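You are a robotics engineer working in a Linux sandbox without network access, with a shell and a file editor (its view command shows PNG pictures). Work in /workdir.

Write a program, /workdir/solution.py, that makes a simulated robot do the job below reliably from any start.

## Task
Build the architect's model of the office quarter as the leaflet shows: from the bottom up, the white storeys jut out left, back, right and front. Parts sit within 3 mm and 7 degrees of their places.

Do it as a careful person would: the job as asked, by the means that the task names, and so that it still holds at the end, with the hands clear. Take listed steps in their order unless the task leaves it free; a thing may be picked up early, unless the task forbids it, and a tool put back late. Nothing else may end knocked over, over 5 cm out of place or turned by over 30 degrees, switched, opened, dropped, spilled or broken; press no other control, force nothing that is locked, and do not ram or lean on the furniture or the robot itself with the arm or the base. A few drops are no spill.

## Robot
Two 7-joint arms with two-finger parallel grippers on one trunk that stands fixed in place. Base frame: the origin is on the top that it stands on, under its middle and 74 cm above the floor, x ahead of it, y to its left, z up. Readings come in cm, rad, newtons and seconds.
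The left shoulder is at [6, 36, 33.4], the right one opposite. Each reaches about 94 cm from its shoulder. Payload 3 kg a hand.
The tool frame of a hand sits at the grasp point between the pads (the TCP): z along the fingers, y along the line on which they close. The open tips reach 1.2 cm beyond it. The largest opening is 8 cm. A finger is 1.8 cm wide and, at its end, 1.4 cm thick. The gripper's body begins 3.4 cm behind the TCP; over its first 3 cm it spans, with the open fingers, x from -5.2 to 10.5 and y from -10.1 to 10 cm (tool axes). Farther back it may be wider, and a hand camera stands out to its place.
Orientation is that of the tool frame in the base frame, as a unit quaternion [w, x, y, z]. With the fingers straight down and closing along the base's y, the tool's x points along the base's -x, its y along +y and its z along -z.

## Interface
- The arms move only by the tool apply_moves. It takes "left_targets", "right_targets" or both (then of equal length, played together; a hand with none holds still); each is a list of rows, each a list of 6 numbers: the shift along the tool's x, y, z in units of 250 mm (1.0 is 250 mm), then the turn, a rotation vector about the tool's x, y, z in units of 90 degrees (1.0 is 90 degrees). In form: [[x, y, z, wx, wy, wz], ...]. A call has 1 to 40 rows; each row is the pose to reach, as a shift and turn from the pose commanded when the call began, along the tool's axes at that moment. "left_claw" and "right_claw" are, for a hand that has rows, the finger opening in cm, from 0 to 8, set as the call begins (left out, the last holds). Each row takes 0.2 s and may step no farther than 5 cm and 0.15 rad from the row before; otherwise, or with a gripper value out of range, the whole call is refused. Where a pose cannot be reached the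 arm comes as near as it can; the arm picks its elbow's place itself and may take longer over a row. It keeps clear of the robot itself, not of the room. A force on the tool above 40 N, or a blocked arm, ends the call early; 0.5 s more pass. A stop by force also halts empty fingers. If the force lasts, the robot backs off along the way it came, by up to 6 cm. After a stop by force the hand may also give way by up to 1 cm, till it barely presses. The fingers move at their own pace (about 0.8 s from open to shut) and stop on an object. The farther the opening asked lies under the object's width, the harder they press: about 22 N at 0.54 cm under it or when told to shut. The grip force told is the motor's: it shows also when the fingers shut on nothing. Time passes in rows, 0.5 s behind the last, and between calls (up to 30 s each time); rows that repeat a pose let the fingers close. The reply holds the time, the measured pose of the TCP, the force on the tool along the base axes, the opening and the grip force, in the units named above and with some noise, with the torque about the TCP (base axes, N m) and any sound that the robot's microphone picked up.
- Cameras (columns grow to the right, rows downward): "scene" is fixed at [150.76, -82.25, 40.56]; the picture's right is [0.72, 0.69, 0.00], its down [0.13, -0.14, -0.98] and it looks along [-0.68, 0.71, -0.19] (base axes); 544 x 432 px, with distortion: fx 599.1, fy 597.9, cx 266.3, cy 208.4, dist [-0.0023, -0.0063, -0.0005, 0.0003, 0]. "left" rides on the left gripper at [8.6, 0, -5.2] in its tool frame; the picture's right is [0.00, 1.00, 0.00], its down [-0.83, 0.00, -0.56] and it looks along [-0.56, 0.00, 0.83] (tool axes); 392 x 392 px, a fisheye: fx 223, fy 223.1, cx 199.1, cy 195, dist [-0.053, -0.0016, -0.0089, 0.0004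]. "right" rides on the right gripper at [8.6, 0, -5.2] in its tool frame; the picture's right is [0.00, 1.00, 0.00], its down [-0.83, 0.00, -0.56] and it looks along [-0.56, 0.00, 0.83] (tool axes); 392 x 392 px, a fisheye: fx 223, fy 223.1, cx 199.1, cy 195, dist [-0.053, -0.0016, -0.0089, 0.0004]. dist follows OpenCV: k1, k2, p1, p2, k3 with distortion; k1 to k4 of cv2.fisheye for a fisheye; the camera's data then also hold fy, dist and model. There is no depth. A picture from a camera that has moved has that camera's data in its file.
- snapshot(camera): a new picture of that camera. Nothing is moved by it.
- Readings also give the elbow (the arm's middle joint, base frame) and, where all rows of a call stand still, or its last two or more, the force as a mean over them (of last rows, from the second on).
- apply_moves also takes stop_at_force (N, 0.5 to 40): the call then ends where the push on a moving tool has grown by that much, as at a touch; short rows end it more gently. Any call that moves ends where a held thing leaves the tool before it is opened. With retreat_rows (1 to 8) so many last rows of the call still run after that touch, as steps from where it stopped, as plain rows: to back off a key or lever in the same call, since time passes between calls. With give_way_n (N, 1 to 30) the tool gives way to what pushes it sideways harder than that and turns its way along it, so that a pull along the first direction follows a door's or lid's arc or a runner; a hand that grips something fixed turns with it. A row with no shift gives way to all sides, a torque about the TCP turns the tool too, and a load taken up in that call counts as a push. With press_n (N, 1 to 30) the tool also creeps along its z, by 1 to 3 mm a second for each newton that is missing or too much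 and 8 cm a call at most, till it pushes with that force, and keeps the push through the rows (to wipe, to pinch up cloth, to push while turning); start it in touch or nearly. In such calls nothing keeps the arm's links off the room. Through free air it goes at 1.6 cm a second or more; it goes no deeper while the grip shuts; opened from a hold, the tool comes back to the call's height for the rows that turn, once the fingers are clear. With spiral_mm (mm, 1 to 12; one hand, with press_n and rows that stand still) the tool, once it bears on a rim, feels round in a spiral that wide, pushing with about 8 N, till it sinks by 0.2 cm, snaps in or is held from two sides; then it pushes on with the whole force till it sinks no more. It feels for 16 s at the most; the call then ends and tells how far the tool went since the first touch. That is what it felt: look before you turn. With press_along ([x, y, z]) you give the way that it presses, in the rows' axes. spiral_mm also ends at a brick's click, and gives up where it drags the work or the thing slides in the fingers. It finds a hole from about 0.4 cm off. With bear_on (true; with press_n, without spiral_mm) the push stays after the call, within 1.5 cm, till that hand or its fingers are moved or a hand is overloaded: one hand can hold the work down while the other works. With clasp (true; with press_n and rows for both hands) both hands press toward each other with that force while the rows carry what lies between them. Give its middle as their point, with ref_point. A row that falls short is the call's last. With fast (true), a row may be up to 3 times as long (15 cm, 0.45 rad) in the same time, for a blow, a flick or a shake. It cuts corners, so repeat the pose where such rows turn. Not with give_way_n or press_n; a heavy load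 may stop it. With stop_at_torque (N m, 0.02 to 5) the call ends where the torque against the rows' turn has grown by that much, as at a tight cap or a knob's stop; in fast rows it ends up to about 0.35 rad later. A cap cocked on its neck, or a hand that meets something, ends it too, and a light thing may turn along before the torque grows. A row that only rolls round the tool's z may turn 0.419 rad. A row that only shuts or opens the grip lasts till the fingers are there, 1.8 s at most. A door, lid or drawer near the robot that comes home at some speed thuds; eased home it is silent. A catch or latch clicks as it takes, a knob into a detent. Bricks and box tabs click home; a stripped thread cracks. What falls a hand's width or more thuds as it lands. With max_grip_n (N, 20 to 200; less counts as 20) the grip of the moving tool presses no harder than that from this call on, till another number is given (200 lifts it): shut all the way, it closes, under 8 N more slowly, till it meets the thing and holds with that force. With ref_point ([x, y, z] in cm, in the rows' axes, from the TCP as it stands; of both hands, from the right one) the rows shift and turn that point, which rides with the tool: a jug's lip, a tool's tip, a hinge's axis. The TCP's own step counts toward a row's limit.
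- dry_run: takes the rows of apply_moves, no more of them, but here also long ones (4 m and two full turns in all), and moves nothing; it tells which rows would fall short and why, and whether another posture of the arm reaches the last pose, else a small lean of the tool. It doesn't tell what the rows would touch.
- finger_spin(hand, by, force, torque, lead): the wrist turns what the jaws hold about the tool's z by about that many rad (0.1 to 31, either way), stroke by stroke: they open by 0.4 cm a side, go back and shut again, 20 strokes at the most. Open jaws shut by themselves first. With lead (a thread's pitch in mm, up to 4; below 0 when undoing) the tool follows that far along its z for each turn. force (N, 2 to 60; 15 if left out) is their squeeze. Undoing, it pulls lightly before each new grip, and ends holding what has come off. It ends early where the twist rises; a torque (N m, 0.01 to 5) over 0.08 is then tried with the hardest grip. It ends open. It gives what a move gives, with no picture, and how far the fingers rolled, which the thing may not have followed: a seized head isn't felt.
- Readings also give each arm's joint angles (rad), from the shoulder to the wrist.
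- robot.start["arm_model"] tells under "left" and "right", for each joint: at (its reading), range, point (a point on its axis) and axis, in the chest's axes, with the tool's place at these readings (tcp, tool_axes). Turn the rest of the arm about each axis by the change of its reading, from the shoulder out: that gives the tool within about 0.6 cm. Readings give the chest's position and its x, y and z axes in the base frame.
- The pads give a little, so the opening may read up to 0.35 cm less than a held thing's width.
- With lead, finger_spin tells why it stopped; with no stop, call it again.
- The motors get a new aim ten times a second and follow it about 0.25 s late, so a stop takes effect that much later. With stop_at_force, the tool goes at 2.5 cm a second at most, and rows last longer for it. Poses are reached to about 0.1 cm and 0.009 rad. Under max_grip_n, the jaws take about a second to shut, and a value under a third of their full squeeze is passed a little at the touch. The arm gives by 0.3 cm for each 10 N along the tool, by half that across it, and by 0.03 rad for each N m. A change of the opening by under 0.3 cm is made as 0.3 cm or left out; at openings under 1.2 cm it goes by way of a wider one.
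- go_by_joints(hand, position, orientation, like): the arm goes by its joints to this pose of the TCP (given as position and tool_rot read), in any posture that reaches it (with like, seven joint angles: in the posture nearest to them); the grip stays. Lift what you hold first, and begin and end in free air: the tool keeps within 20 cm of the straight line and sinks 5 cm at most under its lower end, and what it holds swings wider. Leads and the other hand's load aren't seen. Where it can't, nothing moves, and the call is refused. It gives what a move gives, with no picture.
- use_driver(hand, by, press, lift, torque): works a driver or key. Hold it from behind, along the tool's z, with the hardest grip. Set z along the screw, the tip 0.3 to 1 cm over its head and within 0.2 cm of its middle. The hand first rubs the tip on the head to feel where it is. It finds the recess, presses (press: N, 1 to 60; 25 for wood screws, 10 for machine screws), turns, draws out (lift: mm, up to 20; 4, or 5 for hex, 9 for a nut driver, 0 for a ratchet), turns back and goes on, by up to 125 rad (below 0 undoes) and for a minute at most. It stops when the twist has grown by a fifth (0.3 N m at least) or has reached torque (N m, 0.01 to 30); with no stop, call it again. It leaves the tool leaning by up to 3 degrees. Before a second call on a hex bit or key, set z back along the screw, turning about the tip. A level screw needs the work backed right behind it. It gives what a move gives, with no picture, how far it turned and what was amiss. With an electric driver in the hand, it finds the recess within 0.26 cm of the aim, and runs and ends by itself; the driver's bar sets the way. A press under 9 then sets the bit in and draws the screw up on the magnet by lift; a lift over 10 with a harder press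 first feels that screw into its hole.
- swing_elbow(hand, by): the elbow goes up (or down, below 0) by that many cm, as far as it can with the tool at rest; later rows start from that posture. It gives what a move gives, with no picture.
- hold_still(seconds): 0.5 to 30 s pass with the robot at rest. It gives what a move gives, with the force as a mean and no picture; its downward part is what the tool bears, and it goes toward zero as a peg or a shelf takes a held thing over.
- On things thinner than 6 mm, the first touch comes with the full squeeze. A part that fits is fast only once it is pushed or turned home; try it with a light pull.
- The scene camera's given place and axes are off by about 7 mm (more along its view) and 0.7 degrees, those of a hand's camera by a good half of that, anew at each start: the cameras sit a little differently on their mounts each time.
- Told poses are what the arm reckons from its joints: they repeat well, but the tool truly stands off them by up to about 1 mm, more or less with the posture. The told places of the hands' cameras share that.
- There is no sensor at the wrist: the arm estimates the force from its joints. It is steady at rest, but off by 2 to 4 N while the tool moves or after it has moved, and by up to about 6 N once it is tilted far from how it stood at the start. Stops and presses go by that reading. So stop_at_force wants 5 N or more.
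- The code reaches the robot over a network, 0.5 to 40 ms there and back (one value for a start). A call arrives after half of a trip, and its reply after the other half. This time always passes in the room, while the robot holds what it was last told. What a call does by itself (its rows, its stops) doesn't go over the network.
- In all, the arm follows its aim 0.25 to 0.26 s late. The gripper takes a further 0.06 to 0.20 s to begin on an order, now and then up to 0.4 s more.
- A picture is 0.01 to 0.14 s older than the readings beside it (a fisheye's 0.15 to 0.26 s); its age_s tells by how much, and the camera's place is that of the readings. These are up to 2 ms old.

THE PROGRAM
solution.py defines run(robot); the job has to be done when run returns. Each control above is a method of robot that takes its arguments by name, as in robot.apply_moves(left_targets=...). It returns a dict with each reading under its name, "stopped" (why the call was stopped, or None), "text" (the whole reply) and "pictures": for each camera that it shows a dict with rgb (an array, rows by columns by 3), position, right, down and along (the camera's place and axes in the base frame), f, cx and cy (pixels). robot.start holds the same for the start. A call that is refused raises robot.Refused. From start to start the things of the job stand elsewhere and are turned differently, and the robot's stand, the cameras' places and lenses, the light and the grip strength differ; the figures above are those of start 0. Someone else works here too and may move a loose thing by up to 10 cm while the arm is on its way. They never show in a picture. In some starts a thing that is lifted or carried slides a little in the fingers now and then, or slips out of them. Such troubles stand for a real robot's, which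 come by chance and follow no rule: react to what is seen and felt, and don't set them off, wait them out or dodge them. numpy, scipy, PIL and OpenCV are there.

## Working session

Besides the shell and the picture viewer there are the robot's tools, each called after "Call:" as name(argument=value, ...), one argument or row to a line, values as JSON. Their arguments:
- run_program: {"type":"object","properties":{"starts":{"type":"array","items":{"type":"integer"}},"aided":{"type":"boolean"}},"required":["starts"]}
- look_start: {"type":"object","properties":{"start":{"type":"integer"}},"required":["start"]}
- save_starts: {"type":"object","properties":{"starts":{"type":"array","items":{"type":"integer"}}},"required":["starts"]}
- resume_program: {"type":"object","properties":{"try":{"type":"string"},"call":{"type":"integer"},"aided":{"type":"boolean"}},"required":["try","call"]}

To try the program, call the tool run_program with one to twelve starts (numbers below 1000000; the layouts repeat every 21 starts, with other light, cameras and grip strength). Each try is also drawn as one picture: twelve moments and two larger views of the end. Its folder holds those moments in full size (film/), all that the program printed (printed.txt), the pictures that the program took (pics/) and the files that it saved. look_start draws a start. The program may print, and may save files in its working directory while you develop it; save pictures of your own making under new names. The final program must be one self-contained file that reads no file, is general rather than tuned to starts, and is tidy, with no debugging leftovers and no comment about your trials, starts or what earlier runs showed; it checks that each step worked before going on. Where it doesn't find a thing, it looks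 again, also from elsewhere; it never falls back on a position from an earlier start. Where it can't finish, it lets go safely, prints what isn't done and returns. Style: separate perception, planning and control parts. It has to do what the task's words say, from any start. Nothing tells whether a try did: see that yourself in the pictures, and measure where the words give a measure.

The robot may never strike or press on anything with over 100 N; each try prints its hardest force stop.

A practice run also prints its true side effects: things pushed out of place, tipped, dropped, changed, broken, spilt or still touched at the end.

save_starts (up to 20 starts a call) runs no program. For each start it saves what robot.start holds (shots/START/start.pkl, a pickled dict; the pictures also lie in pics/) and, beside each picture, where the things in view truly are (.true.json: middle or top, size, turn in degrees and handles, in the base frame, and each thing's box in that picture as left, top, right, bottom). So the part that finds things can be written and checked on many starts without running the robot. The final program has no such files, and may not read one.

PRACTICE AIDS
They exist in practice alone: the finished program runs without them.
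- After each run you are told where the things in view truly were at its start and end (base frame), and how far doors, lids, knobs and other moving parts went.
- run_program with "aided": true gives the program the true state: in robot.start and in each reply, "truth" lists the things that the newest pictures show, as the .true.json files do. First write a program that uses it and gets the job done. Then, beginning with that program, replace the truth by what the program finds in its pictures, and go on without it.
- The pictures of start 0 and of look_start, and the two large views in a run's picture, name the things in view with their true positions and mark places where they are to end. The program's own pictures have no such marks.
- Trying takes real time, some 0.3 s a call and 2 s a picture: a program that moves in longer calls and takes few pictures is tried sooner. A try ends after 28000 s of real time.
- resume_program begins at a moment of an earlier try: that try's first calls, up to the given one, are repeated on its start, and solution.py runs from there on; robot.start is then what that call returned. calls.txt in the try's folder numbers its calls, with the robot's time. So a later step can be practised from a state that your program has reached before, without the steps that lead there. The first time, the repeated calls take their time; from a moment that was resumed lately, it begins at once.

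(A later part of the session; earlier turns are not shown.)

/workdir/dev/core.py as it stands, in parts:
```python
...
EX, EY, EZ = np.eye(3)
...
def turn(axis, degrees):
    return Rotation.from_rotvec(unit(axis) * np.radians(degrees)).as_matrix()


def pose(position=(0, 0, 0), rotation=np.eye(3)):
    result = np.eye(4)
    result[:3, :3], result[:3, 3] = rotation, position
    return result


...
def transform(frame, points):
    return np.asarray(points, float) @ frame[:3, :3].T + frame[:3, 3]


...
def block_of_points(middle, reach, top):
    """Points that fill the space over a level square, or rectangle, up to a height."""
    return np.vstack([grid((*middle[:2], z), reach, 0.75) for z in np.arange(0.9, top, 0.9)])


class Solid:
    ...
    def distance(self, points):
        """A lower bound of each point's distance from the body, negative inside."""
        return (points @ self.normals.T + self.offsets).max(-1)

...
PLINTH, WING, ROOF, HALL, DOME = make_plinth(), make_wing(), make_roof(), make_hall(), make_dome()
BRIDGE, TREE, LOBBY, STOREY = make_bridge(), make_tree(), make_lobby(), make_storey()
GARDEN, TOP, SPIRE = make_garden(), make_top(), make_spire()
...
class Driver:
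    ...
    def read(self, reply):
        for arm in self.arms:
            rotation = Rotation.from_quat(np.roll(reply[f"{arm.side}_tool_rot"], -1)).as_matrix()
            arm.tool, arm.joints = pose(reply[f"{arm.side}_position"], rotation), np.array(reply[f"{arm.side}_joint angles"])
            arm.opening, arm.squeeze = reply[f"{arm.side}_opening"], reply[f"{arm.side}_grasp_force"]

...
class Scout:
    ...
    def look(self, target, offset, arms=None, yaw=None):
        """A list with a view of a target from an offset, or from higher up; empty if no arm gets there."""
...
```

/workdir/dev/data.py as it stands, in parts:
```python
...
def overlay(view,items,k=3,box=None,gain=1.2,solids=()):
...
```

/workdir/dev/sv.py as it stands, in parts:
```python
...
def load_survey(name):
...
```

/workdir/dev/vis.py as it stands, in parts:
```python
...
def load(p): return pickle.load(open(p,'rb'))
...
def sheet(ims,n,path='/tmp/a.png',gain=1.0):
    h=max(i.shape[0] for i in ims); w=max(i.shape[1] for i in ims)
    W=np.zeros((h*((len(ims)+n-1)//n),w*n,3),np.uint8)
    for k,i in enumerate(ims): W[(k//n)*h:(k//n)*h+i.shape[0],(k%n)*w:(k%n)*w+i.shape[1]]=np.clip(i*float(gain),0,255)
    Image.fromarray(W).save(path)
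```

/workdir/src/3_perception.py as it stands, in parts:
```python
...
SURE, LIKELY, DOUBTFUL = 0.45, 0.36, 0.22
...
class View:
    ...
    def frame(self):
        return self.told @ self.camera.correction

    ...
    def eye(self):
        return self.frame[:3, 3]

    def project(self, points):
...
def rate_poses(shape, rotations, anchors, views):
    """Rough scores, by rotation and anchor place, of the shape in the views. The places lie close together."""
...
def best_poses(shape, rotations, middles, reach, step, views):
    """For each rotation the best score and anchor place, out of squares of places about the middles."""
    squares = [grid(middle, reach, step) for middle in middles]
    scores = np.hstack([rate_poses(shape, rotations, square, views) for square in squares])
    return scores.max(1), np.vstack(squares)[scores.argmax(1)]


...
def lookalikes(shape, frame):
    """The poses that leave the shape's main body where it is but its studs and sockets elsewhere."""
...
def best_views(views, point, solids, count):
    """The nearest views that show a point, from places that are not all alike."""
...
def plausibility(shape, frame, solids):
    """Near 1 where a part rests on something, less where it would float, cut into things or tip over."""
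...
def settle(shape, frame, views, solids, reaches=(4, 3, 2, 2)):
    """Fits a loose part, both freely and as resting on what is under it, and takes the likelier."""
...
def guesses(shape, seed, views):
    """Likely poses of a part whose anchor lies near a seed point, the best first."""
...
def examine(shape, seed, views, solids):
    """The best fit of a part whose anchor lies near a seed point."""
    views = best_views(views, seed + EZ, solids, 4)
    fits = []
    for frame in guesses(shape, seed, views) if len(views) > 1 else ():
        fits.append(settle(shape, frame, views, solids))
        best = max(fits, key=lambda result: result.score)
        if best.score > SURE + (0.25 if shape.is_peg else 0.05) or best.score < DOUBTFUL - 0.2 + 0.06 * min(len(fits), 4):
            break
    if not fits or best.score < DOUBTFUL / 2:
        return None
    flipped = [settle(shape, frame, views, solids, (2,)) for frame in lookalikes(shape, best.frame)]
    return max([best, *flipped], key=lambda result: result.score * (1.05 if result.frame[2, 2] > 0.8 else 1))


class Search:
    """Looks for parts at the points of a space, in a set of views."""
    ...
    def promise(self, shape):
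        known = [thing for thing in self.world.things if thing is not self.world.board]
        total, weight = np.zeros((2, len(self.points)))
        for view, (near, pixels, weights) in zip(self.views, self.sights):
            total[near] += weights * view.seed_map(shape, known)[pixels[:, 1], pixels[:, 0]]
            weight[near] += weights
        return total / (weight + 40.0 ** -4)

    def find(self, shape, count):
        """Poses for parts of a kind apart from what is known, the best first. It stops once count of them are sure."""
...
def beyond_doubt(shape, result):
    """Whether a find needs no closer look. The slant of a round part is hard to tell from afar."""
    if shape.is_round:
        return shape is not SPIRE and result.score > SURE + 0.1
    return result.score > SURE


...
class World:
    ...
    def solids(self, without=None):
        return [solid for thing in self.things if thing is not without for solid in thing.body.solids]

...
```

```bash
cd /workdir && tail -n +331 src/6_job.py; cat dev/debug.py dev/lr.py dev/build.sh dev/t_x.py
```

```text
                self.withdraw(arm)
                return True
            touched = abs(height - step.depth) < 0.05
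            self.driver.glide(arm, raised(arm.tool, max(step.depth - height, 0) + 0.5), 0.3)
        raise Trouble(f"the {step.name} would not go home")

    def confirm(self, index, views, margin):
        """Refits a seated part in the views. Tells whether it is at its place, within a share of the tolerance."""
        thing = self.world.seated[index]
        result = self.world.track(thing, views)
        if result.score > DOUBTFUL:
            thing.move_to(result.frame)
        return result.score > DOUBTFUL and self.in_place(index, result.frame, margin)

    def in_place(self, index, frame, margin):
        distance, angle = self.world.misfit(index, frame)
        return distance < margin * PLACE_TOLERANCE and angle < margin * TURN_TOLERANCE

    def inspect(self, index):
        """Looks at a seated part from several sides. If it is amiss, it and all on top of it count as loose again."""
        world, thing = self.world, self.world.seated[index]
        views = self.look_around(thing.centre, 12, 11, 3)
        if not world.track_plinth(views):
            self.refind_plinth()
        if self.confirm(index, views, 0.9):
            return
        solids = world.solids(thing)
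        right = fit(thing.shape, world.place(index), views, solids, belief(0.08, 1.5))
        other = examine(thing.shape, transform(thing.frame, thing.shape.anchor), views, solids)
        if self.in_place(index, right.frame, 1) and right.score > max(DOUBTFUL / 2, 0.9 * other.score if other else 0):
            thing.move_to(right.frame)
            return
        name, spot = thing.shape.name, thing.centre
        while index in world.seated:
            thing = world.seated.pop(index)
            result = examine(thing.shape, transform(thing.frame, thing.shape.anchor), views, world.solids())
            if result and result.score > DOUBTFUL:
                world.loose.append(Thing(thing.shape, result.frame, result.score))
            index = next((above for above, step in enumerate(STEPS) if step.carrier == index), None)
        raise Moved(f"the {name} does not sit right", spot)

    def carry_out(self, index, plan):
        with self.trying(plan.pick):
            self.pick(plan.thing, plan.pick)
        if not plan.seats:
            with self.trying(plan.drop):
                self.put_down(plan.drop)
            return
        for _ in range(4):
            arm, seated = plan.drop.arm, False
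            with contextlib.suppress(NoWay), self.trying(plan.drop):
                if plan.meeting:
                    self.hand_over(*plan.meeting)
                seated = self.seat(index, plan.drop)
            if seated:
                view = self.driver.picture(arm)
                if not (self.world.track_plinth([view]) and self.confirm(index, [view], 0.75)):
                    self.inspect(index)
                return
            holder = next(arm for arm in self.arms if arm.load)
            plan = self.planner.plan_seating(index, [plan.thing], held=holder.holding)
            if plan is None:
                break
        raise Trouble(f"the {STEPS[index].name} cannot be seated as it is held")

    def look_for(self, shape, attempt):
        """Looks anew at the known parts of a kind and, failing those, over the whole table."""
        known = [thing for thing in self.world.loose if thing.shape is shape]
        for thing in known:
            self.world.loose.remove(thing)
            self.look_again(thing.centre)
        if attempt or not known:
            self.look_everywhere(attempt)

    def do_step(self, index):
        """Works at a step until its part is seated, or the tries are used up."""
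        step, searches = STEPS[index], 0
        for _ in range(TRIES_PER_STEP):
            if index in self.world.seated or searches > 3 or step.carrier not in (None, *self.world.seated):
                return
            try:
                plan = self.planner.plan_step(index)
                if plan:
                    self.carry_out(index, plan)
                else:
                    searches += 1
                    if searches <= 3:
                        self.look_for(step.shape, searches - 1)
            except Trouble as trouble:
                print(f"{step.name}: {trouble}.")
                self.recover(trouble)

    def check_model(self):
        """Looks at the whole model from all sides, and more closely at each part that seems amiss."""
        world = self.world
        views = self.look_around(world.plinth.centre + 5 * EZ, 19, 20)
        world.track_plinth(views)
        for index in sorted(world.seated):
            thing = world.seated.get(index)
            if thing and not self.confirm(index, best_views(views, thing.centre + EZ, [], 4) or views, 0.9):
                try:
                    self.inspect(index)
                except Trouble as trouble:
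                    print(f"{STEPS[index].name}: {trouble}.")
                    self.recover(trouble)

    def undone(self):
        return [index for index in range(len(STEPS)) if index not in self.world.seated]

    def build(self):
        self.survey()
        for _ in range(3):
            for index in self.undone():
                self.do_step(index)
                if index not in self.world.seated:
                    return
            self.check_model()
            if not self.undone():
                return

    def finish(self):
        """Leaves the hands empty and clear of the model."""
        self.recover(Trouble("the job ends"))
        for arm in self.arms:
            self.park(arm)


def run(robot):
    builder = Builder(robot)
    for phase in (builder.build, builder.finish):
        try:
            phase()
        except Trouble as trouble:
            print(f"Stopped: {trouble}.")
    undone = [STEPS[index].name for index in builder.undone()]
    print("Not done: " + ", ".join(undone) + "." if undone else "The model is built.")


# ---------------- DEBUG ----------------
import pickle, time, traceback, sys
np.set_printoptions(precision=2, suppress=True, linewidth=200)
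DBG = dict(n=0, calls=0, truth=None, t0=time.time(), log=None, builder=None)
def log(*a):
    DBG['log'].write('[%d c%d p%d] ' % (time.time() - DBG['t0'], DBG['calls'], DBG['n']) + ' '.join(str(x) for x in a) + '\n'); DBG['log'].flush()
def fs(f):
    return '%s lean %.1f yaw %.1f' % (f[:3, 3], degrees_between(f[:3, 2], EZ), heading(f[:3, 0]))
def vs_truth(shape, frame):
    T = [t for t in DBG['truth'] or [] if shape.name in t['name']]
    if not T: return ''
    c = transform(frame, shape.centre); t = min(T, key=lambda t: np.linalg.norm(c - t['centre']))
    d = c - t['centre']
    if np.linalg.norm(d) > 3: return 'truth far'
    per = 360 / (shape.symmetry or 1e9)
    return 'truth d %s tilt %s/%.1f dyaw %.1f' % (d, t['tilt'], degrees_between(frame[:3, 2], EZ), (heading(frame[:3, 0]) - t['yaw'] + per / 2) % per - per / 2)
class Spy:
    def __init__(s, r): s.r = r; s.start = r.start; s.Refused = r.Refused
    def __getattr__(s, k):
        def f(**kw):
            DBG['calls'] += 1
            rep = getattr(s.r, k)(**kw)
            if k == 'snapshot':
                DBG['truth'] = rep.get('truth'); DBG['pic'] = rep['pictures'][kw['camera']]
            else:
                DBG['reply'] = rep
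                if rep.get('stopped'): log('   stopped:', rep['stopped'][:60], '..', rep['stopped'][-90:])
            return rep
        return f
def wrap(cls, name, after=None, before=None):
    old = getattr(cls, name) if cls else globals()[name]
    def new(*a, **k):
        if before: before(*a, **k)
        t = time.process_time(); r = old(*a, **k)
        if after: after(r, time.process_time() - t, *a, **k)
        return r
    if cls: setattr(cls, name, new)
    else: globals()[name] = new
def world_state(w):
    return dict(board=w.board and w.board.frame, leaflet=w.leaflet and w.leaflet.frame, plinth=w.plinth and w.plinth.frame,
                loose=[(t.shape.name, t.frame, t.score) for t in w.loose], seated={i: t.frame for i, t in w.seated.items()})
def _pic(v, dt, drv, arm):
    b = DBG['builder']; v.number = DBG['n']
    pickle.dump(dict(pic=DBG['pic'], truth=DBG['truth'], side=arm.side, tool=arm.tool, opening=arm.opening, joints=arm.joints, correction=arm.camera.correction, white=arm.camera.white, cams={a.side: (a.camera.correction, a.camera.white) for a in b.arms},
                     world=world_state(b.world), caller=[f.name for f in traceback.extract_stack()[-12:-2] if f.name != 'new'], call=DBG['calls'],
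                     arms={a.side: dict(tool=a.tool, joints=a.joints, opening=a.opening, load=a.load and (a.load.thing.shape.name, a.load.grasp.hold, a.load.grasp.width)) for a in b.arms}),
                open('v%03d.pkl' % DBG['n'], 'wb'))
    DBG['n'] += 1
wrap(Driver, 'picture', _pic)
wrap(None, 'scan', lambda r, dt, shape, *a: log('scan', shape.name, '%.2f' % r.score, fs(r.frame), '%.1fs' % dt))
wrap(World, 'calibrate', lambda r, dt, w, v: log('calibrated', fs(w.plinth.frame), [twist_between(np.eye(4), a.camera.correction) * (1, 1, 1, 57, 57, 57) for a in DBG['builder'].arms]))
wrap(World, 'track_layout', lambda r, dt, w, v: log('layout', fs(w.board.frame), fs(w.leaflet.frame)))
wrap(Search, 'find', lambda r, dt, s, shape, n: log('find', shape.name, '%.1fs' % dt, *['\n      %.2f %s %s' % (x.score, fs(x.frame), vs_truth(shape, x.frame)) for x in r]))
wrap(Builder, 'look_closer', lambda r, dt, b, shape, f, n: f and n and log('look_closer', *['\n      %.2f %s %s' % (x.score, fs(x.frame), vs_truth(shape, x.frame)) for x in b.world.loose if x.shape is shape]))
def ss(s):
    t = s.frame @ s.grasp.hold
    return '%s c%.1f tcp %s lean %.0f yaw %.0f w%.1f o%s hold %s' % (s.arm.side, s.cost, t[:3, 3], degrees_between(t[:3, 2], -EZ), tool_yaw(t[:3, :3]), s.grasp.width, s.opening, s.grasp.hold[:3, 3])
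def _plan(p, dt, *a, **k):
    if p is None: return log('PLAN none %.1fs' % dt)
    log('PLAN %s cost %.1f seats %s %.1fs\n      pick %s\n      drop %s' % (p.thing.shape.name, p.cost, p.seats, dt, ss(p.pick), ss(p.drop)), *['\n      meet ' + ss(s) for s in p.meeting or ()])
wrap(Planner, 'plan_step', _plan, lambda p, i: log('==== step', i, STEPS[i].name))
wrap(Planner, 'plan_set_down', _plan)
wrap(Planner, 'route', lambda r, dt, p, arm, goal, *a: (r is None or dt > 2) and log('route', arm.side, r and len(r), '%.1fs' % dt, goal[:3, 3]))
def _track(r, dt, w, thing, views, *a):
    log('  track', thing.shape.name, 'score %.2f (was %.2f) seen %.0f' % (r.score, thing.score, r.seen), 'moved', twist_between(thing.frame, r.frame, thing.shape.centre) * (1, 1, 1, 57, 57, 57), vs_truth(thing.shape, r.frame))
wrap(World, 'track', _track)
wrap(World, 'track_plinth', lambda r, dt, w, *a: log('  plinth', r, fs(w.plinth.frame)))
def _held(r, dt, shape, expected, view, *a):
    t = twist_between(expected, r.frame, shape.centre); R = view.tool[:3, :3]
    log('  held', shape.name, 'score %.2f' % r.score, 'moved(tool)', t[:3] @ R, t[3:] @ R * 57, vs_truth(shape, r.frame))
wrap(None, 'measure_held', _held)
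wrap(Builder, 'check_offered', lambda r, dt, b, thing, st, views: log('  offered', twist_between(b.planner.other(st.arm).load_frame, thing.frame, thing.shape.centre) * (1, 1, 1, 57, 57, 57), vs_truth(thing.shape, thing.frame)))
wrap(Driver, 'close_on', lambda r, dt, d, arm, w: log('  closed', r, arm.opening, arm.squeeze))
def _feel(r, dt, d, arm, goal, *a):
    rep = DBG['reply']
    log('  feel', r, 'left to go', goal[:3, 3] - arm.tool[:3, 3], 'F', np.array(rep[arm.side + '_ft_force']), arm.load and ('load ' + fs(arm.load_frame)) or '')
wrap(Driver, 'feel', _feel)
wrap(Builder, 'lower', lambda r, dt, b, arm, i, g, f: log('  lower %.2f' % r, 'spiral' * f))
wrap(Builder, 'stands_home', lambda r, dt, b, arm, i: log('  stands_home', r, np.array(b.world.misfit(i, arm.load_frame))))
wrap(Driver, 'raise_elbow', lambda r, dt, d, arm: log('  elbow', arm.side, arm.joints))
wrap(Builder, 'inspect', before=lambda b, i: log('INSPECT', STEPS[i].name))
wrap(Builder, 'check_model', before=lambda b: log('==== check_model'))
wrap(Builder, 'confirm', lambda r, dt, b, i, v, m: log('  confirm', STEPS[i].name, r, np.array(b.world.misfit(i, b.world.seated[i].frame))))
wrap(Builder, 'recover', before=lambda b, t: log('TROUBLE', t, t.spot))
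wrap(Builder, '__init__', lambda r, dt, b, robot: DBG.update(builder=b))
_run = run
def run(robot):
    DBG['log'] = open('log.txt', 'w'); DBG['t0'] = time.time()
    try:
        _run(Spy(robot))
    except Exception:
        log(traceback.format_exc()); print(traceback.format_exc()[-600:])
    log('end'); print('%.0f s, %d calls, %d pictures' % (time.time() - DBG['t0'], DBG['calls'], DBG['n']))
from data import *
SH={s.name:s for s in KIT}
class R: pass
def arms_of(s=0):
    r=R(); r.start=pickle.load(open(f'/workdir/shots/{s}/start.pkl','rb')); return Driver(r).arms
class Run:
    def __init__(s,d,cal=-1):
        s.d='/workdir/runs/'+d; s.P=[pickle.load(open(f,'rb')) for f in sorted(glob.glob(s.d+'/v*.pkl'))]
        s.cams={'left':Camera(),'right':Camera()}
        for p in s.P:
            s.cams[p['side']].correction=p['correction']; s.cams[p['side']].white=p['white']
            for k,(c,w) in p.get('cams',{}).items(): s.cams[k].correction,s.cams[k].white=c,w
    def view(s,n):
        p=s.P[n]; v=View(p['pic'],s.cams[p['side']],p['tool'],p['opening']); v.pic=p['pic']; v.truth=p['truth']; v.n=n; return v
    def world(s,n):
        w=s.P[n]['world']; W=World()
        W.board,W.leaflet,W.plinth=Thing(BOARD,w['board']),Thing(LEAFLET,w['leaflet']),Thing(PLINTH,w['plinth'])
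        W.loose=[Thing(SH[a],f,sc) for a,f,sc in w['loose']]; W.seated={i:Thing(STEPS[i].shape,f) for i,f in w['seated'].items()}
        return W
    def planner(s,n):
        W=s.world(n); arms=arms_of()
        for a in arms:
            q=s.P[n]['arms'][a.side]; a.tool,a.joints,a.opening=q['tool'],q['joints'],q['opening']; a.camera=s.cams[a.side]
            if q['load']: a.load=Load(Thing(SH[q['load'][0]],a.tool@inverse(q['load'][1])),Grasp(SH[q['load'][0]],*q['load'][1:]))
        return W,arms,Planner(W,arms)
    def show(s,ns,k=2,box=None,cols=3,wn=None):
        ims=[]
        for n in ns:
            W=s.world(wn if wn is not None else min(n+1,len(s.P)-1)); it=[(t.shape,t.frame) for t in W.loose+list(W.seated.values())+[W.plinth]]
            for q in s.P[n]['arms'].values():
                if q['load']: it.append((SH[q['load'][0]],q['tool']@inverse(q['load'][1])))
            im=overlay(s.view(n),it,k,box); cv2.putText(im,str(n),(3,14),0,.5,(255,255,255)); ims.append(im)
        vis.sheet(ims,cols)
#!/bin/bash
# build.sh        -> dev/core.py + solution.py with debug hooks ; build.sh final -> clean solution.py
cd /workdir; cat src/[1-6]_*.py > dev/core.py
if [ "$1" = final ]; then cp dev/core.py solution.py; else cat dev/core.py dev/debug.py > solution.py; fi
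from sv import *
V,T,W=load_survey('009_start0'); sol=W.solids()
S=Search(W,V,transform(W.board.frame,block_of_points((0,0),(48,26),5))); p=S.promise(TREE); pts=S.points; print(p.max())
for s in sol: p[s.distance(pts)<.3]=0
near=np.linalg.norm(pts-(70.9,15.7,1.1),axis=1)<2.5
for k in range(60):
    i=p.argmax()
    if near[i]:
        r=examine(TREE,pts[i],V,sol); print(k,pts[i].round(1),round(p[i],3),r and (round(r.score,2),vs_truth(TREE,r.frame,T)),[v.n for v in best_views(V,pts[i]+EZ,sol,4)])
    p[np.abs(pts-pts[i]).max(1)<1.6]=0
```

```bash
cd /workdir/dev && bash build.sh && cat > t_x.py <<'E'
from sv import *
V,T,W=load_survey('009_start0'); sol=W.solids()
S=Search(W,V,transform(W.board.frame,block_of_points((0,0),(48,26),5))); p=S.promise(TREE); pts=S.points
for s in sol: p[s.distance(pts)<.3]=0
near=np.linalg.norm(pts-(70.9,15.7,1.1),axis=1)<2.5
for k in range(10):
    i=p.argmax()
    if near[i]:
        vs=best_views(V,pts[i]+EZ,sol,4); print(k,pts[i].round(1),[v.n for v in vs])
        for g in guesses(TREE,pts[i],vs):
            r=settle(TREE,g,vs,sol); print('   ',transform(g,TREE.anchor).round(1),g[:3,2].round(2),'->',round(r.score,2),round(r.edges,2),round(r.colour,2),transform(r.frame,TREE.anchor).round(1),r.frame[:3,2].round(2),round(plausibility(TREE,r.frame,sol),2))
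    p[np.abs(pts-pts[i]).max(1)<1.6]=0
print([t for t in T if 'tree' in t['name']]); print(W.board.frame.round(2))
E
OMP_NUM_THREADS=1 python3 t_x.py
```

```text
3 [71.5 16.8  1. ] [18, 19, 17, 6]
    [71.1 16.7  1.6] [-0.31 -0.01  0.95] -> 0.0 0.4 0.77 [71.2 16.8  1.2] [-0.32  0.02  0.95] 0.0
    [71.1 16.7  1.6] [-0.37  0.21  0.91] -> 0.0 0.41 0.72 [71.2 16.9  1.1] [-0.36  0.26  0.89] 0.0
    [71.2 16.7  1.3] [-0.48  0.02  0.88] -> 0.0 0.4 0.76 [71.2 16.8  1.1] [-0.42  0.1   0.9 ] 0.0
    [71.2 16.7  1.3] [ 0.29  0.95 -0.13] -> 0.48 0.55 0.75 [71.2 16.7  1.2] [0.25 0.97 0.01] 1.0
    [71.4 16.7  1. ] [ 0.42  0.87 -0.27] -> 0.48 0.54 0.75 [71.2 16.7  1.2] [ 0.26  0.96 -0.04] 1.0
    [71.4 16.7  1.3] [0.33 0.94 0.05] -> 0.49 0.55 0.76 [71.2 16.7  1.2] [0.24 0.97 0.03] 1.0
    [71.2 16.7  1.3] [-0.49 -0.35  0.8 ] -> 0.0 0.46 0.79 [71.1 16.7  1.4] [-0.44 -0.47  0.77] 0.01
    [71.2 16.7  1.3] [-0.28 -0.23  0.93] -> 0.0 0.42 0.8 [71.2 16.6  1.3] [-0.27 -0.32  0.91] 0.0
    [71.1 16.7  1.3] [-0.41 -0.11  0.91] -> 0.0 0.39 0.78 [71.2 16.7  1.2] [-0.38 -0.13  0.92] 0.0
6 [70.8 16.8  2.7] [18, 19, 17, 6]
    [71.2 16.7  1.2] [-0.29  0.03  0.96] -> 0.0 0.41 0.76 [71.2 16.8  1.1] [-0.26  0.11  0.96] 0.0
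    [71.2 16.7  1.2] [-0.37  0.21  0.91] -> 0.0 0.41 0.73 [71.2 16.9  1.1] [-0.37  0.26  0.89] 0.0
    [71.1 16.7  1.2] [-0.48  0.02  0.88] -> 0.0 0.4 0.76 [71.2 16.8  1.2] [-0.41  0.09  0.91] 0.0
    [71.2 16.7  1.2] [-0.49 -0.35  0.8 ] -> 0.0 0.46 0.79 [71.1 16.7  1.4] [-0.43 -0.47  0.77] 0.01
    [71.2 16.7  1.2] [-0.28 -0.23  0.93] -> 0.0 0.41 0.8 [71.2 16.6  1.3] [-0.27 -0.32  0.91] 0.0
    [71.1 16.7  1.2] [-0.41 -0.11  0.91] -> 0.0 0.39 0.78 [71.2 16.7  1.2] [-0.38 -0.13  0.91] 0.0
    [71.2 16.7  1.2] [ 0.26  0.97 -0.01] -> 0.48 0.55 0.75 [71.2 16.7  1.2] [0.24 0.97 0.03] 1.0
    [71.2 16.7  1.2] [0.18 0.97 0.17] -> 0.48 0.54 0.74 [71.2 16.7  1.2] [0.23 0.97 0.06] 1.0
    [71.2 16.7  1.2] [0.12 0.93 0.34] -> 0.47 0.53 0.75 [71.2 16.7  1.2] [0.2  0.97 0.11] 1.0
[{'name': 'model tree', 'centre': [55.5, -24.6, 2.5], 'size': [2.3, 2.3, 5.0], 'yaw': -163.0, 'tilt': 0, 'foot_top_z': [0.0, 5.0]}]
[[-0.   -1.   -0.   53.52]
 [ 1.   -0.   -0.   12.31]
 [ 0.   -0.    1.    0.02]
 [ 0.    0.    0.    1.  ]]
```

```bash
cd /workdir && python3 - <<'E'
p='src/3_perception.py'; s=open(p).read()
old='''    scores = np.hstack([rate_poses(shape, rotations, square, views) for square in squares])
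    return scores.max(1), np.vstack(squares)[scores.argmax(1)]
'''
new='''    scores, places = np.hstack([rate_poses(shape, rotations, square, views) for square in squares]), np.vstack(squares)
    lowest = (rotations[:, 2] @ (shape.corners - shape.anchor).T).min(1)
    scores *= lowest[:, None] + places[:, 2] > -0.6
    return scores.max(1), places[scores.argmax(1)]
'''
assert old in s; s=s.replace(old,new)
old='''        if best.score > SURE + (0.25 if shape.is_peg else 0.05) or best.score < DOUBTFUL - 0.2 + 0.06 * min(len(fits), 4):
            break
'''
new='''        likeness = max(result.edges * np.sqrt(result.colour) for result in fits)
        if best.score > SURE + (0.25 if shape.is_peg else 0.05) or likeness < DOUBTFUL - 0.2 + 0.06 * min(len(fits), 4):
            break
'''
assert old in s; s=s.replace(old,new)
open(p,'w').write(s)
E
cd dev && bash build.sh && export OMP_NUM_THREADS=1 && (python3 sv.py 009_start0 009_start1 009_start10 008_start0 > /tmp/a.txt & python3 sv.py 008_start7 008_start8 008_start10 008_start15 008_start16 > /tmp/b.txt; wait; cat /tmp/a.txt /tmp/b.txt)
```

```text
009_start0 23 views 34s
   tower top 6s: 0.39 ok
   tree 7s: 0.71 ok; 0.65 at [70.  11.5  2.5] lean 0; 0.50 at [61.5 12.8  2. ] lean 87; 0.49 at [70.9 15.6  1.1] lean 88
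009_start1 23 views 27s
   tree 6s: 0.60 at [70.3 27.   2.5] lean 0; 0.60 at [47.5 28.6  2.1] lean 90; 0.55 ok; 0.50 at [62.4 23.3  2.6] lean 109
009_start10 23 views 49s
   tower top 6s: 0.43 ok
   tree 6s: 0.67 at [70.3 18.3  2.5] lean 0; 0.64 at [69.4  6.5  2. ] lean 89; 0.61 ok; 0.53 at [67.8 23.   2.5] lean 113
   storey 20s: 0.50 ok; 0.49 ok; 0.48 ok; 0.46 ok
008_start0 25 views 27s
   tower top 5s: 0.41 ok
   tree 4s: 0.71 ok; 0.68 at [70.  11.5  2.5] lean 0; 0.54 at [70.9 15.7  1.1] lean 89; 0.47 at [61.5 12.8  2.1] lean 88
008_start7 25 views 55s
   wing floor 6s: 0.52 ok; 0.52 ok
   tree 6s: 0.63 at [51.5 34.3  2. ] lean 89; 0.62 at [61.4 24.4  2.1] lean 91; 0.61 at [63.1  7.4  2.3] lean 98; 0.49 ok
   spire 27s: 0.41 ok; 0.36 at [ 30.1 -11.1   1.6] lean 101; 0.33 at [70.2 23.2  1. ] lean 107
008_start8 25 views 57s
   wing floor 15s: 0.51 OFF 0.95 lean 180/0; 0.48 ok
   tree 5s: 0.57 at [64.4 51.8  2.5] lean 0; 0.54 at [57.8 34.6  2.1] lean 89; 0.54 at [57.7  5.4  2. ] lean 90; 0.50 ok
   spire 19s: 0.42 ok; 0.31 at [30.7 24.4  0.8] lean 87; 0.29 at [32.  38.9  0.6] lean 96
008_start10 25 views 34s
   tower top 10s: 0.45 ok
   tree 5s: 0.68 at [70.3 18.3  2.5] lean 0; 0.66 at [69.4  6.5  2. ] lean 89; 0.53 OFF 0.21 lean 98/90; 0.52 at [67.8 23.   2.6] lean 113
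008_start15 25 views 25s
   tree 6s: 0.64 at [59.9 33.2  2. ] lean 89; 0.60 at [65.  16.4  3.8] lean 0; 0.59 at [65.6  5.4  3.8] lean 0; 0.47 ok
   storey 7s: 0.60 ok; 0.57 ok; 0.54 ok; 0.50 ok
008_start16 25 views 33s
   tower top 8s: 0.39 ok
   tree 4s: 0.69 at [69.5 10.5  2.5] lean 0; 0.66 at [69.6 23.3  2.5] lean 0; 0.54 ok; 0.51 at [62.2 -5.4  2.1] lean 89
```

```bash
cd /workdir/dev && cat data.py | head -60; cat > t_x.py <<'E'
from sv import *
V,T,W=load_survey('008_start8'); sol=W.solids()
S=Search(W,V,transform(W.board.frame,block_of_points((0,0),(48,26),5)))
f=S.find(WING,2); print([t for t in T if 'wing' in t['name']])
r=f[0]; print(r.frame.round(2),r.score,r.edges,r.colour)
c=transform(r.frame,WING.anchor); vs=best_views(V,c+EZ,sol,4)
for fr in lookalikes(WING,r.frame):
    q=settle(WING,fr,vs,sol,(2,)); print(q.frame.round(2),q.score,q.edges,q.colour)
    q=settle(WING,fr,vs,sol); print(q.frame.round(2),q.score,q.edges,q.colour)
ims=[]
for v in vs:
    px=v.project(c); b=(int(px[0])-60,int(px[1])-60,int(px[0])+60,int(px[1])+60)
    ims.append(overlay(v,[],3,b))
for v in vs:
    px=v.project(c); b=(int(px[0])-60,int(px[1])-60,int(px[0])+60,int(px[1])+60)
    ims.append(overlay(v,[(WING,r.frame)],3,b))
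vis.sheet(ims,4)
E
OMP_NUM_THREADS=1 python3 t_x.py
```

```text
import sys,glob,os,time,pickle,numpy as np
sys.path.insert(0,'/workdir/dev')
from core import *
import vis
from base import qR
np.set_printoptions(precision=3,suppress=True,linewidth=170)
def mkview(f,cams,mode='tool'):
    d=vis.load(f); st=d['state']; p=d['pic']
    h=min(('left','right'),key=lambda h:abs(np.linalg.norm(p['position']-st[h+'_position'])-10.05))
    tool=pose(st[h+'_position'],qR(st[h+'_tool_rot']))
    v=View(p,cams[h],tool,st[h+'_opening']); v.name=os.path.basename(f)[:-4]; v.hand=h; v.truth=d.get('truth'); v.pic=p
    return v
def overlay(view,items,k=3,box=None,gain=1.2,solids=()):
    im=np.clip(vis.up(view.pic['rgb'],k)*gain,0,255).astype(np.uint8)
    for shape,frame in items:
        m=match_edges(shape,frame,view,solids,2)
        if m is None: continue
        for p,c,o,w in zip(view.project(m.points),m.clarity,m.offsets,m.weights):
            col=(0,255,0) if c>.3 and abs(o)<.7 else (255,255,0) if c>.3 else (255,0,0)
            cv2.circle(im,tuple(np.round(((p+.5)*k-.5)*4).astype(int)),5 if w>.4 else 2,col,-1,cv2.LINE_AA,2)
    if box is not None:
        c=view.project(np.array([box[0]]))[0]; r=box[1]
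        x0,y0=(np.clip(c-r,0,392-2*r)*k).astype(int); im=im[y0:y0+2*r*k,x0:x0+2*r*k]
    return im
def survey(s,run='008'):
    cams={'left':Camera(),'right':Camera()}
    D=f'/workdir/runs/{run}_start{s}/'
    V=[mkview(f,cams) for f in sorted(glob.glob(D+'*_cal*.pkl'))+sorted(glob.glob(D+'*_over.pkl'))+sorted(glob.glob(D+'*_grid*.pkl'))]
    T={}
    for v in V:
        for t in v.truth: T[(t['name'],tuple(t['centre']))]=t
    T=list(T.values())
    t=[t for t in T if t['name']=='site plinth'][0]
    P=pose(t['centre'][:2]+[.9],turn(EZ,t['yaw']))
    P=calibrate(P,V[:10]+[v for v in V if v.name[-5:] in('grid0','grid1')],[])
    return V,T,P,cams
def edge_report(shape,obs,minn=8):
    G={}
    for fr,v,sol in obs:
        m=match_edges(shape,fr,v,sol,3)
        if m is None: continue
        loc=transform(inverse(fr),m.points); g=m.gradients@fr[:3,:3]
        for p,gg,o,c,w in zip(loc,g,m.offsets,m.clarity,m.weights):
            if c<.3 or w<.25 or not len(shape.edge_points): continue
            d=np.linalg.norm(shape.edge_points-p,axis=1); i=d.argmin()
            if d[i]>1e-4: continue
            t=shape.edge_tangents[i]
            if abs(t).max()<.9999 or abs(unit(shape.edge_across[i,0])).max()<.9999: continue
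            ax=np.argmax(abs(t)); key=('xyz'[ax],)+tuple(np.delete(p,ax).round(2))+(list(PAINTS)[shape.edge_paints[i,0]],)
            G.setdefault(key,[]).append(np.r_[np.delete(gg,ax),o])
    for k,r in sorted(G.items()):
        r=np.array(r)
        if len(r)<minn: continue
        w=np.ones(len(r))
        for _ in range(5):
            x=np.linalg.solve((r[:,:2].T*w)@r[:,:2]+np.eye(2)*100,(r[:,:2].T*w)@r[:,2]); w=1/(1+((r[:,2]-r[:,:2]@x)/.4)**2)
        print('  along',k[0],'at',float(k[1]),float(k[2]),k[3],'n',len(r),'corr',x)
[{'name': 'wing floor', 'centre': [58.3, 55.5, 2.3], 'size': [9.0, 4.4, 2.7], 'yaw': -93.0, 'tilt': 0, 'foot_top_z': [0.9, 3.6]}, {'name': 'wing floor', 'centre': [51.9, 49.1, 2.3], 'size': [9.0, 4.4, 2.7], 'yaw': 87.0, 'tilt': 0, 'foot_top_z': [0.9, 3.6]}]
[[ 0.05  1.    0.   58.39]
 [ 1.   -0.05  0.   55.54]
 [ 0.    0.   -1.    2.7 ]
 [ 0.    0.    0.    1.  ]] 0.5061742427906174 0.4938641929020364 0.9495049460101285
[[ 0.05 -1.   -0.03 58.36]
 [ 1.    0.05  0.02 55.38]
 [-0.02 -0.03  1.    0.97]
 [ 0.    0.    0.    1.  ]] 0.40699225694138913 0.4204992354734932 0.9323074513021442
[[ 0.05 -1.   -0.   58.32]
 [ 1.    0.05  0.   55.42]
 [-0.   -0.    1.    0.9 ]
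 [ 0.    0.    0.    1.  ]] 0.40581138033778225 0.4299476536464442 0.9317382430292904Traceback (most recent call last):
  File "/workdir/dev/t_x.py", line 13, in <module>
    ims.append(overlay(v,[],3,b))
               ~~~~~~~^^^^^^^^^^
  File "/workdir/dev/data.py", line 23, in overlay
    x0,y0=(np.clip(c-r,0,392-2*r)*k).astype(int); im=im[y0:y0+2*r*k,x0:x0+2*r*k]
    ^^^^^
TypeError: cannot unpack non-iterable numpy.int64 object
```

```bash
cd /workdir/dev && cat > t_x.py <<'E'
from sv import *
V,T,W=load_survey('008_start8'); sol=W.solids()
F=pose((58.39,55.54,2.7),turn(EZ,87)@turn(EX,180)); G=pose((58.32,55.45,.9),turn(EZ,87))
c=transform(F,WING.anchor); vs=best_views(V,c+EZ,sol,4); print([v.name for v in vs],[v.eye.round(0) for v in vs])
vis.sheet([overlay(v,it,3,(c,60)) for it in ([],[(WING,F)],[(WING,G)]) for v in vs],4)
E
OMP_NUM_THREADS=1 python3 t_x.py
```

```text
['left_grid7', 'left_grid8', 'left_over'] [array([54., 44., 23.]), array([68., 44., 23.]), array([50., 22., 42.])]
```

View /tmp/a.png

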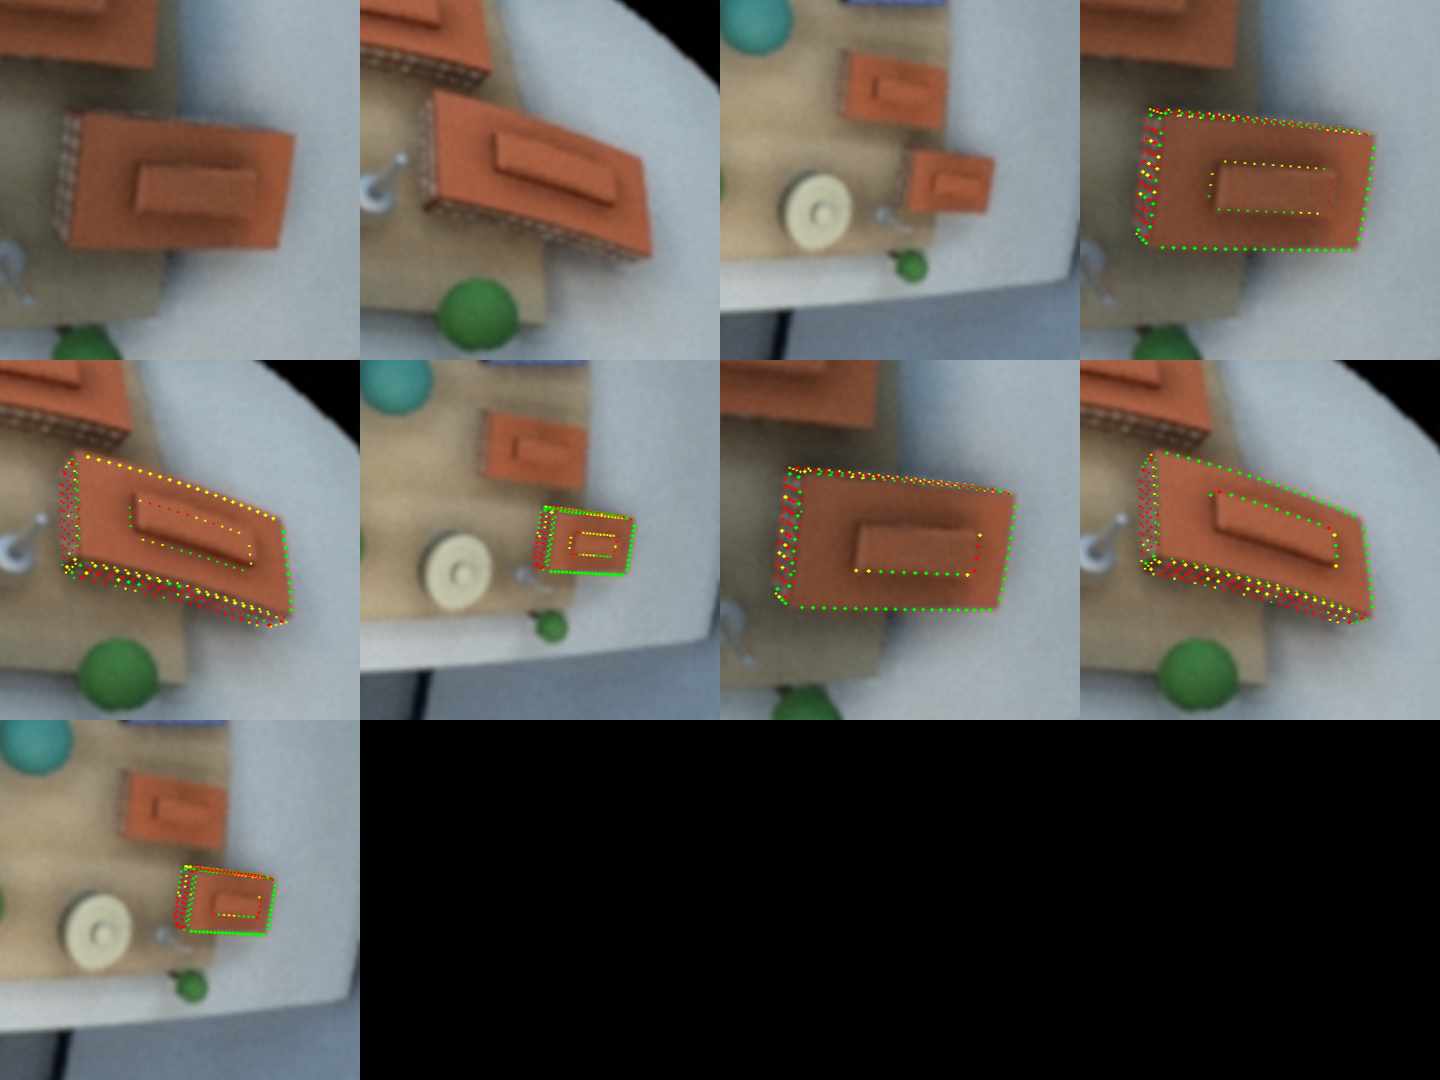

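```bash
cd /workdir && python3 - <<'E'
p='src/3_perception.py'; s=open(p).read()
s=s.replace("(1.05 if result.frame[2, 2] > 0.8 else 1))","(1.15 if result.frame[2, 2] > 0.8 else 1))")
old='''    """Whether a find needs no closer look. The slant of a round part is hard to tell from afar."""
    if shape.is_round:
        return shape is not SPIRE and result.score > SURE + 0.1
    return result.score > SURE
'''
new='''    """Whether a find needs no closer look. From afar, slants of round parts are hard to tell, and so are sockets from studs."""
    if shape.is_peg:
        return shape is not SPIRE and result.score > SURE + 0.1
    return result.frame[2, 2] > 0.8 and result.score > SURE + 0.1 * shape.is_round
'''
assert old in s; s=s.replace(old,new)
open(p,'w').write(s)
E
cat layouts.txt | head -30; python3 - <<'E'
import pickle,json,glob
s=pickle.load(open('/workdir/shots/0/start.pkl','rb')); print(s.keys()); print(glob.glob('/workdir/shots/*')); print(glob.glob('/workdir/shots/0/*')+glob.glob('/workdir/shots/0/*/*'))
E
```

```text
=== start 0 [50.94, 41.8, 28.14] [69.44, -36.03, 28.09] [150.76 -82.25  40.56] 599.1
   site plinth [49.0, 12.8, 2.2] [24.0, 19.0, 2.5] 90.0 0 [0.9, 3.4] 
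   lobby block [65.9, -5.8, 2.4] [5.6, 5.6, 2.9] 25.0 0 [0.9, 3.8] 
   jutting storey [65.5, -18.4, 2.5] [7.6, 5.0, 3.1] 90.0 0 [0.9, 4.0] 
   jutting storey [57.3, -16.1, 2.5] [7.6, 5.0, 3.1] -7.0 0 [0.9, 4.0] 
   jutting storey [57.0, -7.1, 2.5] [7.6, 5.0, 3.1] 90.0 0 [0.9, 4.0] 
   jutting storey [49.2, -18.4, 2.5] [7.6, 5.0, 3.1] 93.0 0 [0.9, 4.0] 
   roof garden [48.7, -7.2, 2.1] [5.0, 5.0, 2.3] 82.0 0 [0.9, 3.2] 
   tower top [36.8, -15.0, 1.9] [3.4, 3.4, 2.4] -68.0 21 [0.0, 3.8] 
   spire [69.9, 3.8, 2.8] [1.4, 1.4, 5.6] -36.0 0 [0.0, 5.6] 
   wing floor [67.2, 45.2, 2.3] [9.0, 4.4, 2.7] -16.0 0 [0.9, 3.6] 
   wing floor [57.0, 47.2, 2.3] [9.0, 4.4, 2.7] 115.0 0 [0.9, 3.6] 
   solar roof [49.0, 43.3, 1.7] [9.0, 4.4, 1.5] 95.0 0 [0.9, 2.4] 
   round hall [65.8, 33.5, 2.4] [5.0, 5.0, 2.9] 160.0 0 [0.9, 3.8] 
   dome [57.1, 30.5, 2.4] [5.0, 5.0, 3.0] 161.0 0 [0.9, 3.9] 
   footbridge [42.2, 39.7, 2.6] [7.2, 2.0, 3.3] 76.0 0 [0.9, 4.2] 
   model tree [55.5, -24.6, 2.5] [2.3, 2.3, 5.0] -163.0 0 [0.0, 5.0] 
=== start 1 [48.95, 32.87, 25.85] [69.41, -35.98, 25.81] [ 178.45 -239.     73.91] 599.1
   site plinth [49.0, 12.8, 2.2] [24.0, 19.0, 2.5] 90.0 0 [0.9, 3.4] 
   lobby block [64.4, -4.2, 2.4] [5.6, 5.6, 2.9] 91.0 0 [0.9, 3.8] 
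   jutting storey [67.1, -18.4, 2.5] [7.6, 5.0, 3.1] -136.0 0 [0.9, 4.0] 
   jutting storey [57.5, -18.5, 2.5] [7.6, 5.0, 3.1] -90.0 0 [0.9, 4.0] 
   jutting storey [57.0, -7.1, 2.5] [7.6, 5.0, 3.1] 90.0 0 [0.9, 4.0] 
   jutting storey [48.7, -16.5, 2.5] [7.6, 5.0, 3.1] -158.0 0 [0.9, 4.0] 
   roof garden [47.0, -8.3, 2.1] [5.0, 5.0, 2.3] -107.0 0 [0.9, 3.2] 
   tower top [33.6, -15.7, 1.2] [3.4, 3.4, 2.4] 158.0 0 [0.0, 2.4] 
   spire [60.9, 4.8, 3.7] [1.4, 1.4, 5.6] 81.0 0 [0.9, 6.5] 
   wing floor [65.7, 45.8, 2.3] [9.0, 4.4, 2.7] -99.0 0 [0.9, 3.6] 
   wing floor [57.3, 43.3, 2.3] [9.0, 4.4, 2.7] 86.0 0 [0.9, 3.6] 
   solar roof [48.1, 47.5, 1.7] [9.0, 4.4, 1.5] 63.0 0 [0.9, 2.4] 
dict_keys(['stopped', 'text', 'time_s', 'left_position', 'left_tool_rot', 'left_ft_force', 'left_moment', 'left_opening', 'left_grasp_force', 'left_joint angles', 'left_elbow', 'right_position', 'right_tool_rot', 'right_ft_force', 'right_moment', 'right_opening', 'right_grasp_force', 'right_joint angles', 'right_elbow', 'chest position', 'chest axes', 'pictures', 'arm_model'])
['/workdir/shots/3', '/workdir/shots/8', '/workdir/shots/5', '/workdir/shots/17', '/workdir/shots/21', '/workdir/shots/9', '/workdir/shots/2', '/workdir/shots/11', '/workdir/shots/13', '/workdir/shots/6', '/workdir/shots/14', '/workdir/shots/19', '/workdir/shots/7', '/workdir/shots/0', '/workdir/shots/22', '/workdir/shots/20', '/workdir/shots/10', '/workdir/shots/18', '/workdir/shots/15', '/workdir/shots/12', '/workdir/shots/16', '/workdir/shots/4', '/workdir/shots/1']
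['/workdir/shots/0/start.pkl', '/workdir/shots/0/pics', '/workdir/shots/0/pics/000_scene.png', '/workdir/shots/0/pics/000_left.json', '/workdir/shots/0/pics/000_left.png', '/workdir/shots/0/pics/000_scene.json', '/workdir/shots/0/pics/000_scene.true.json', '/workdir/shots/0/pics/000_right.true.json', '/workdir/shots/0/pics/000_right.png', '/workdir/shots/0/pics/000_left.true.json', '/workdir/shots/0/pics/000_right.json']
```

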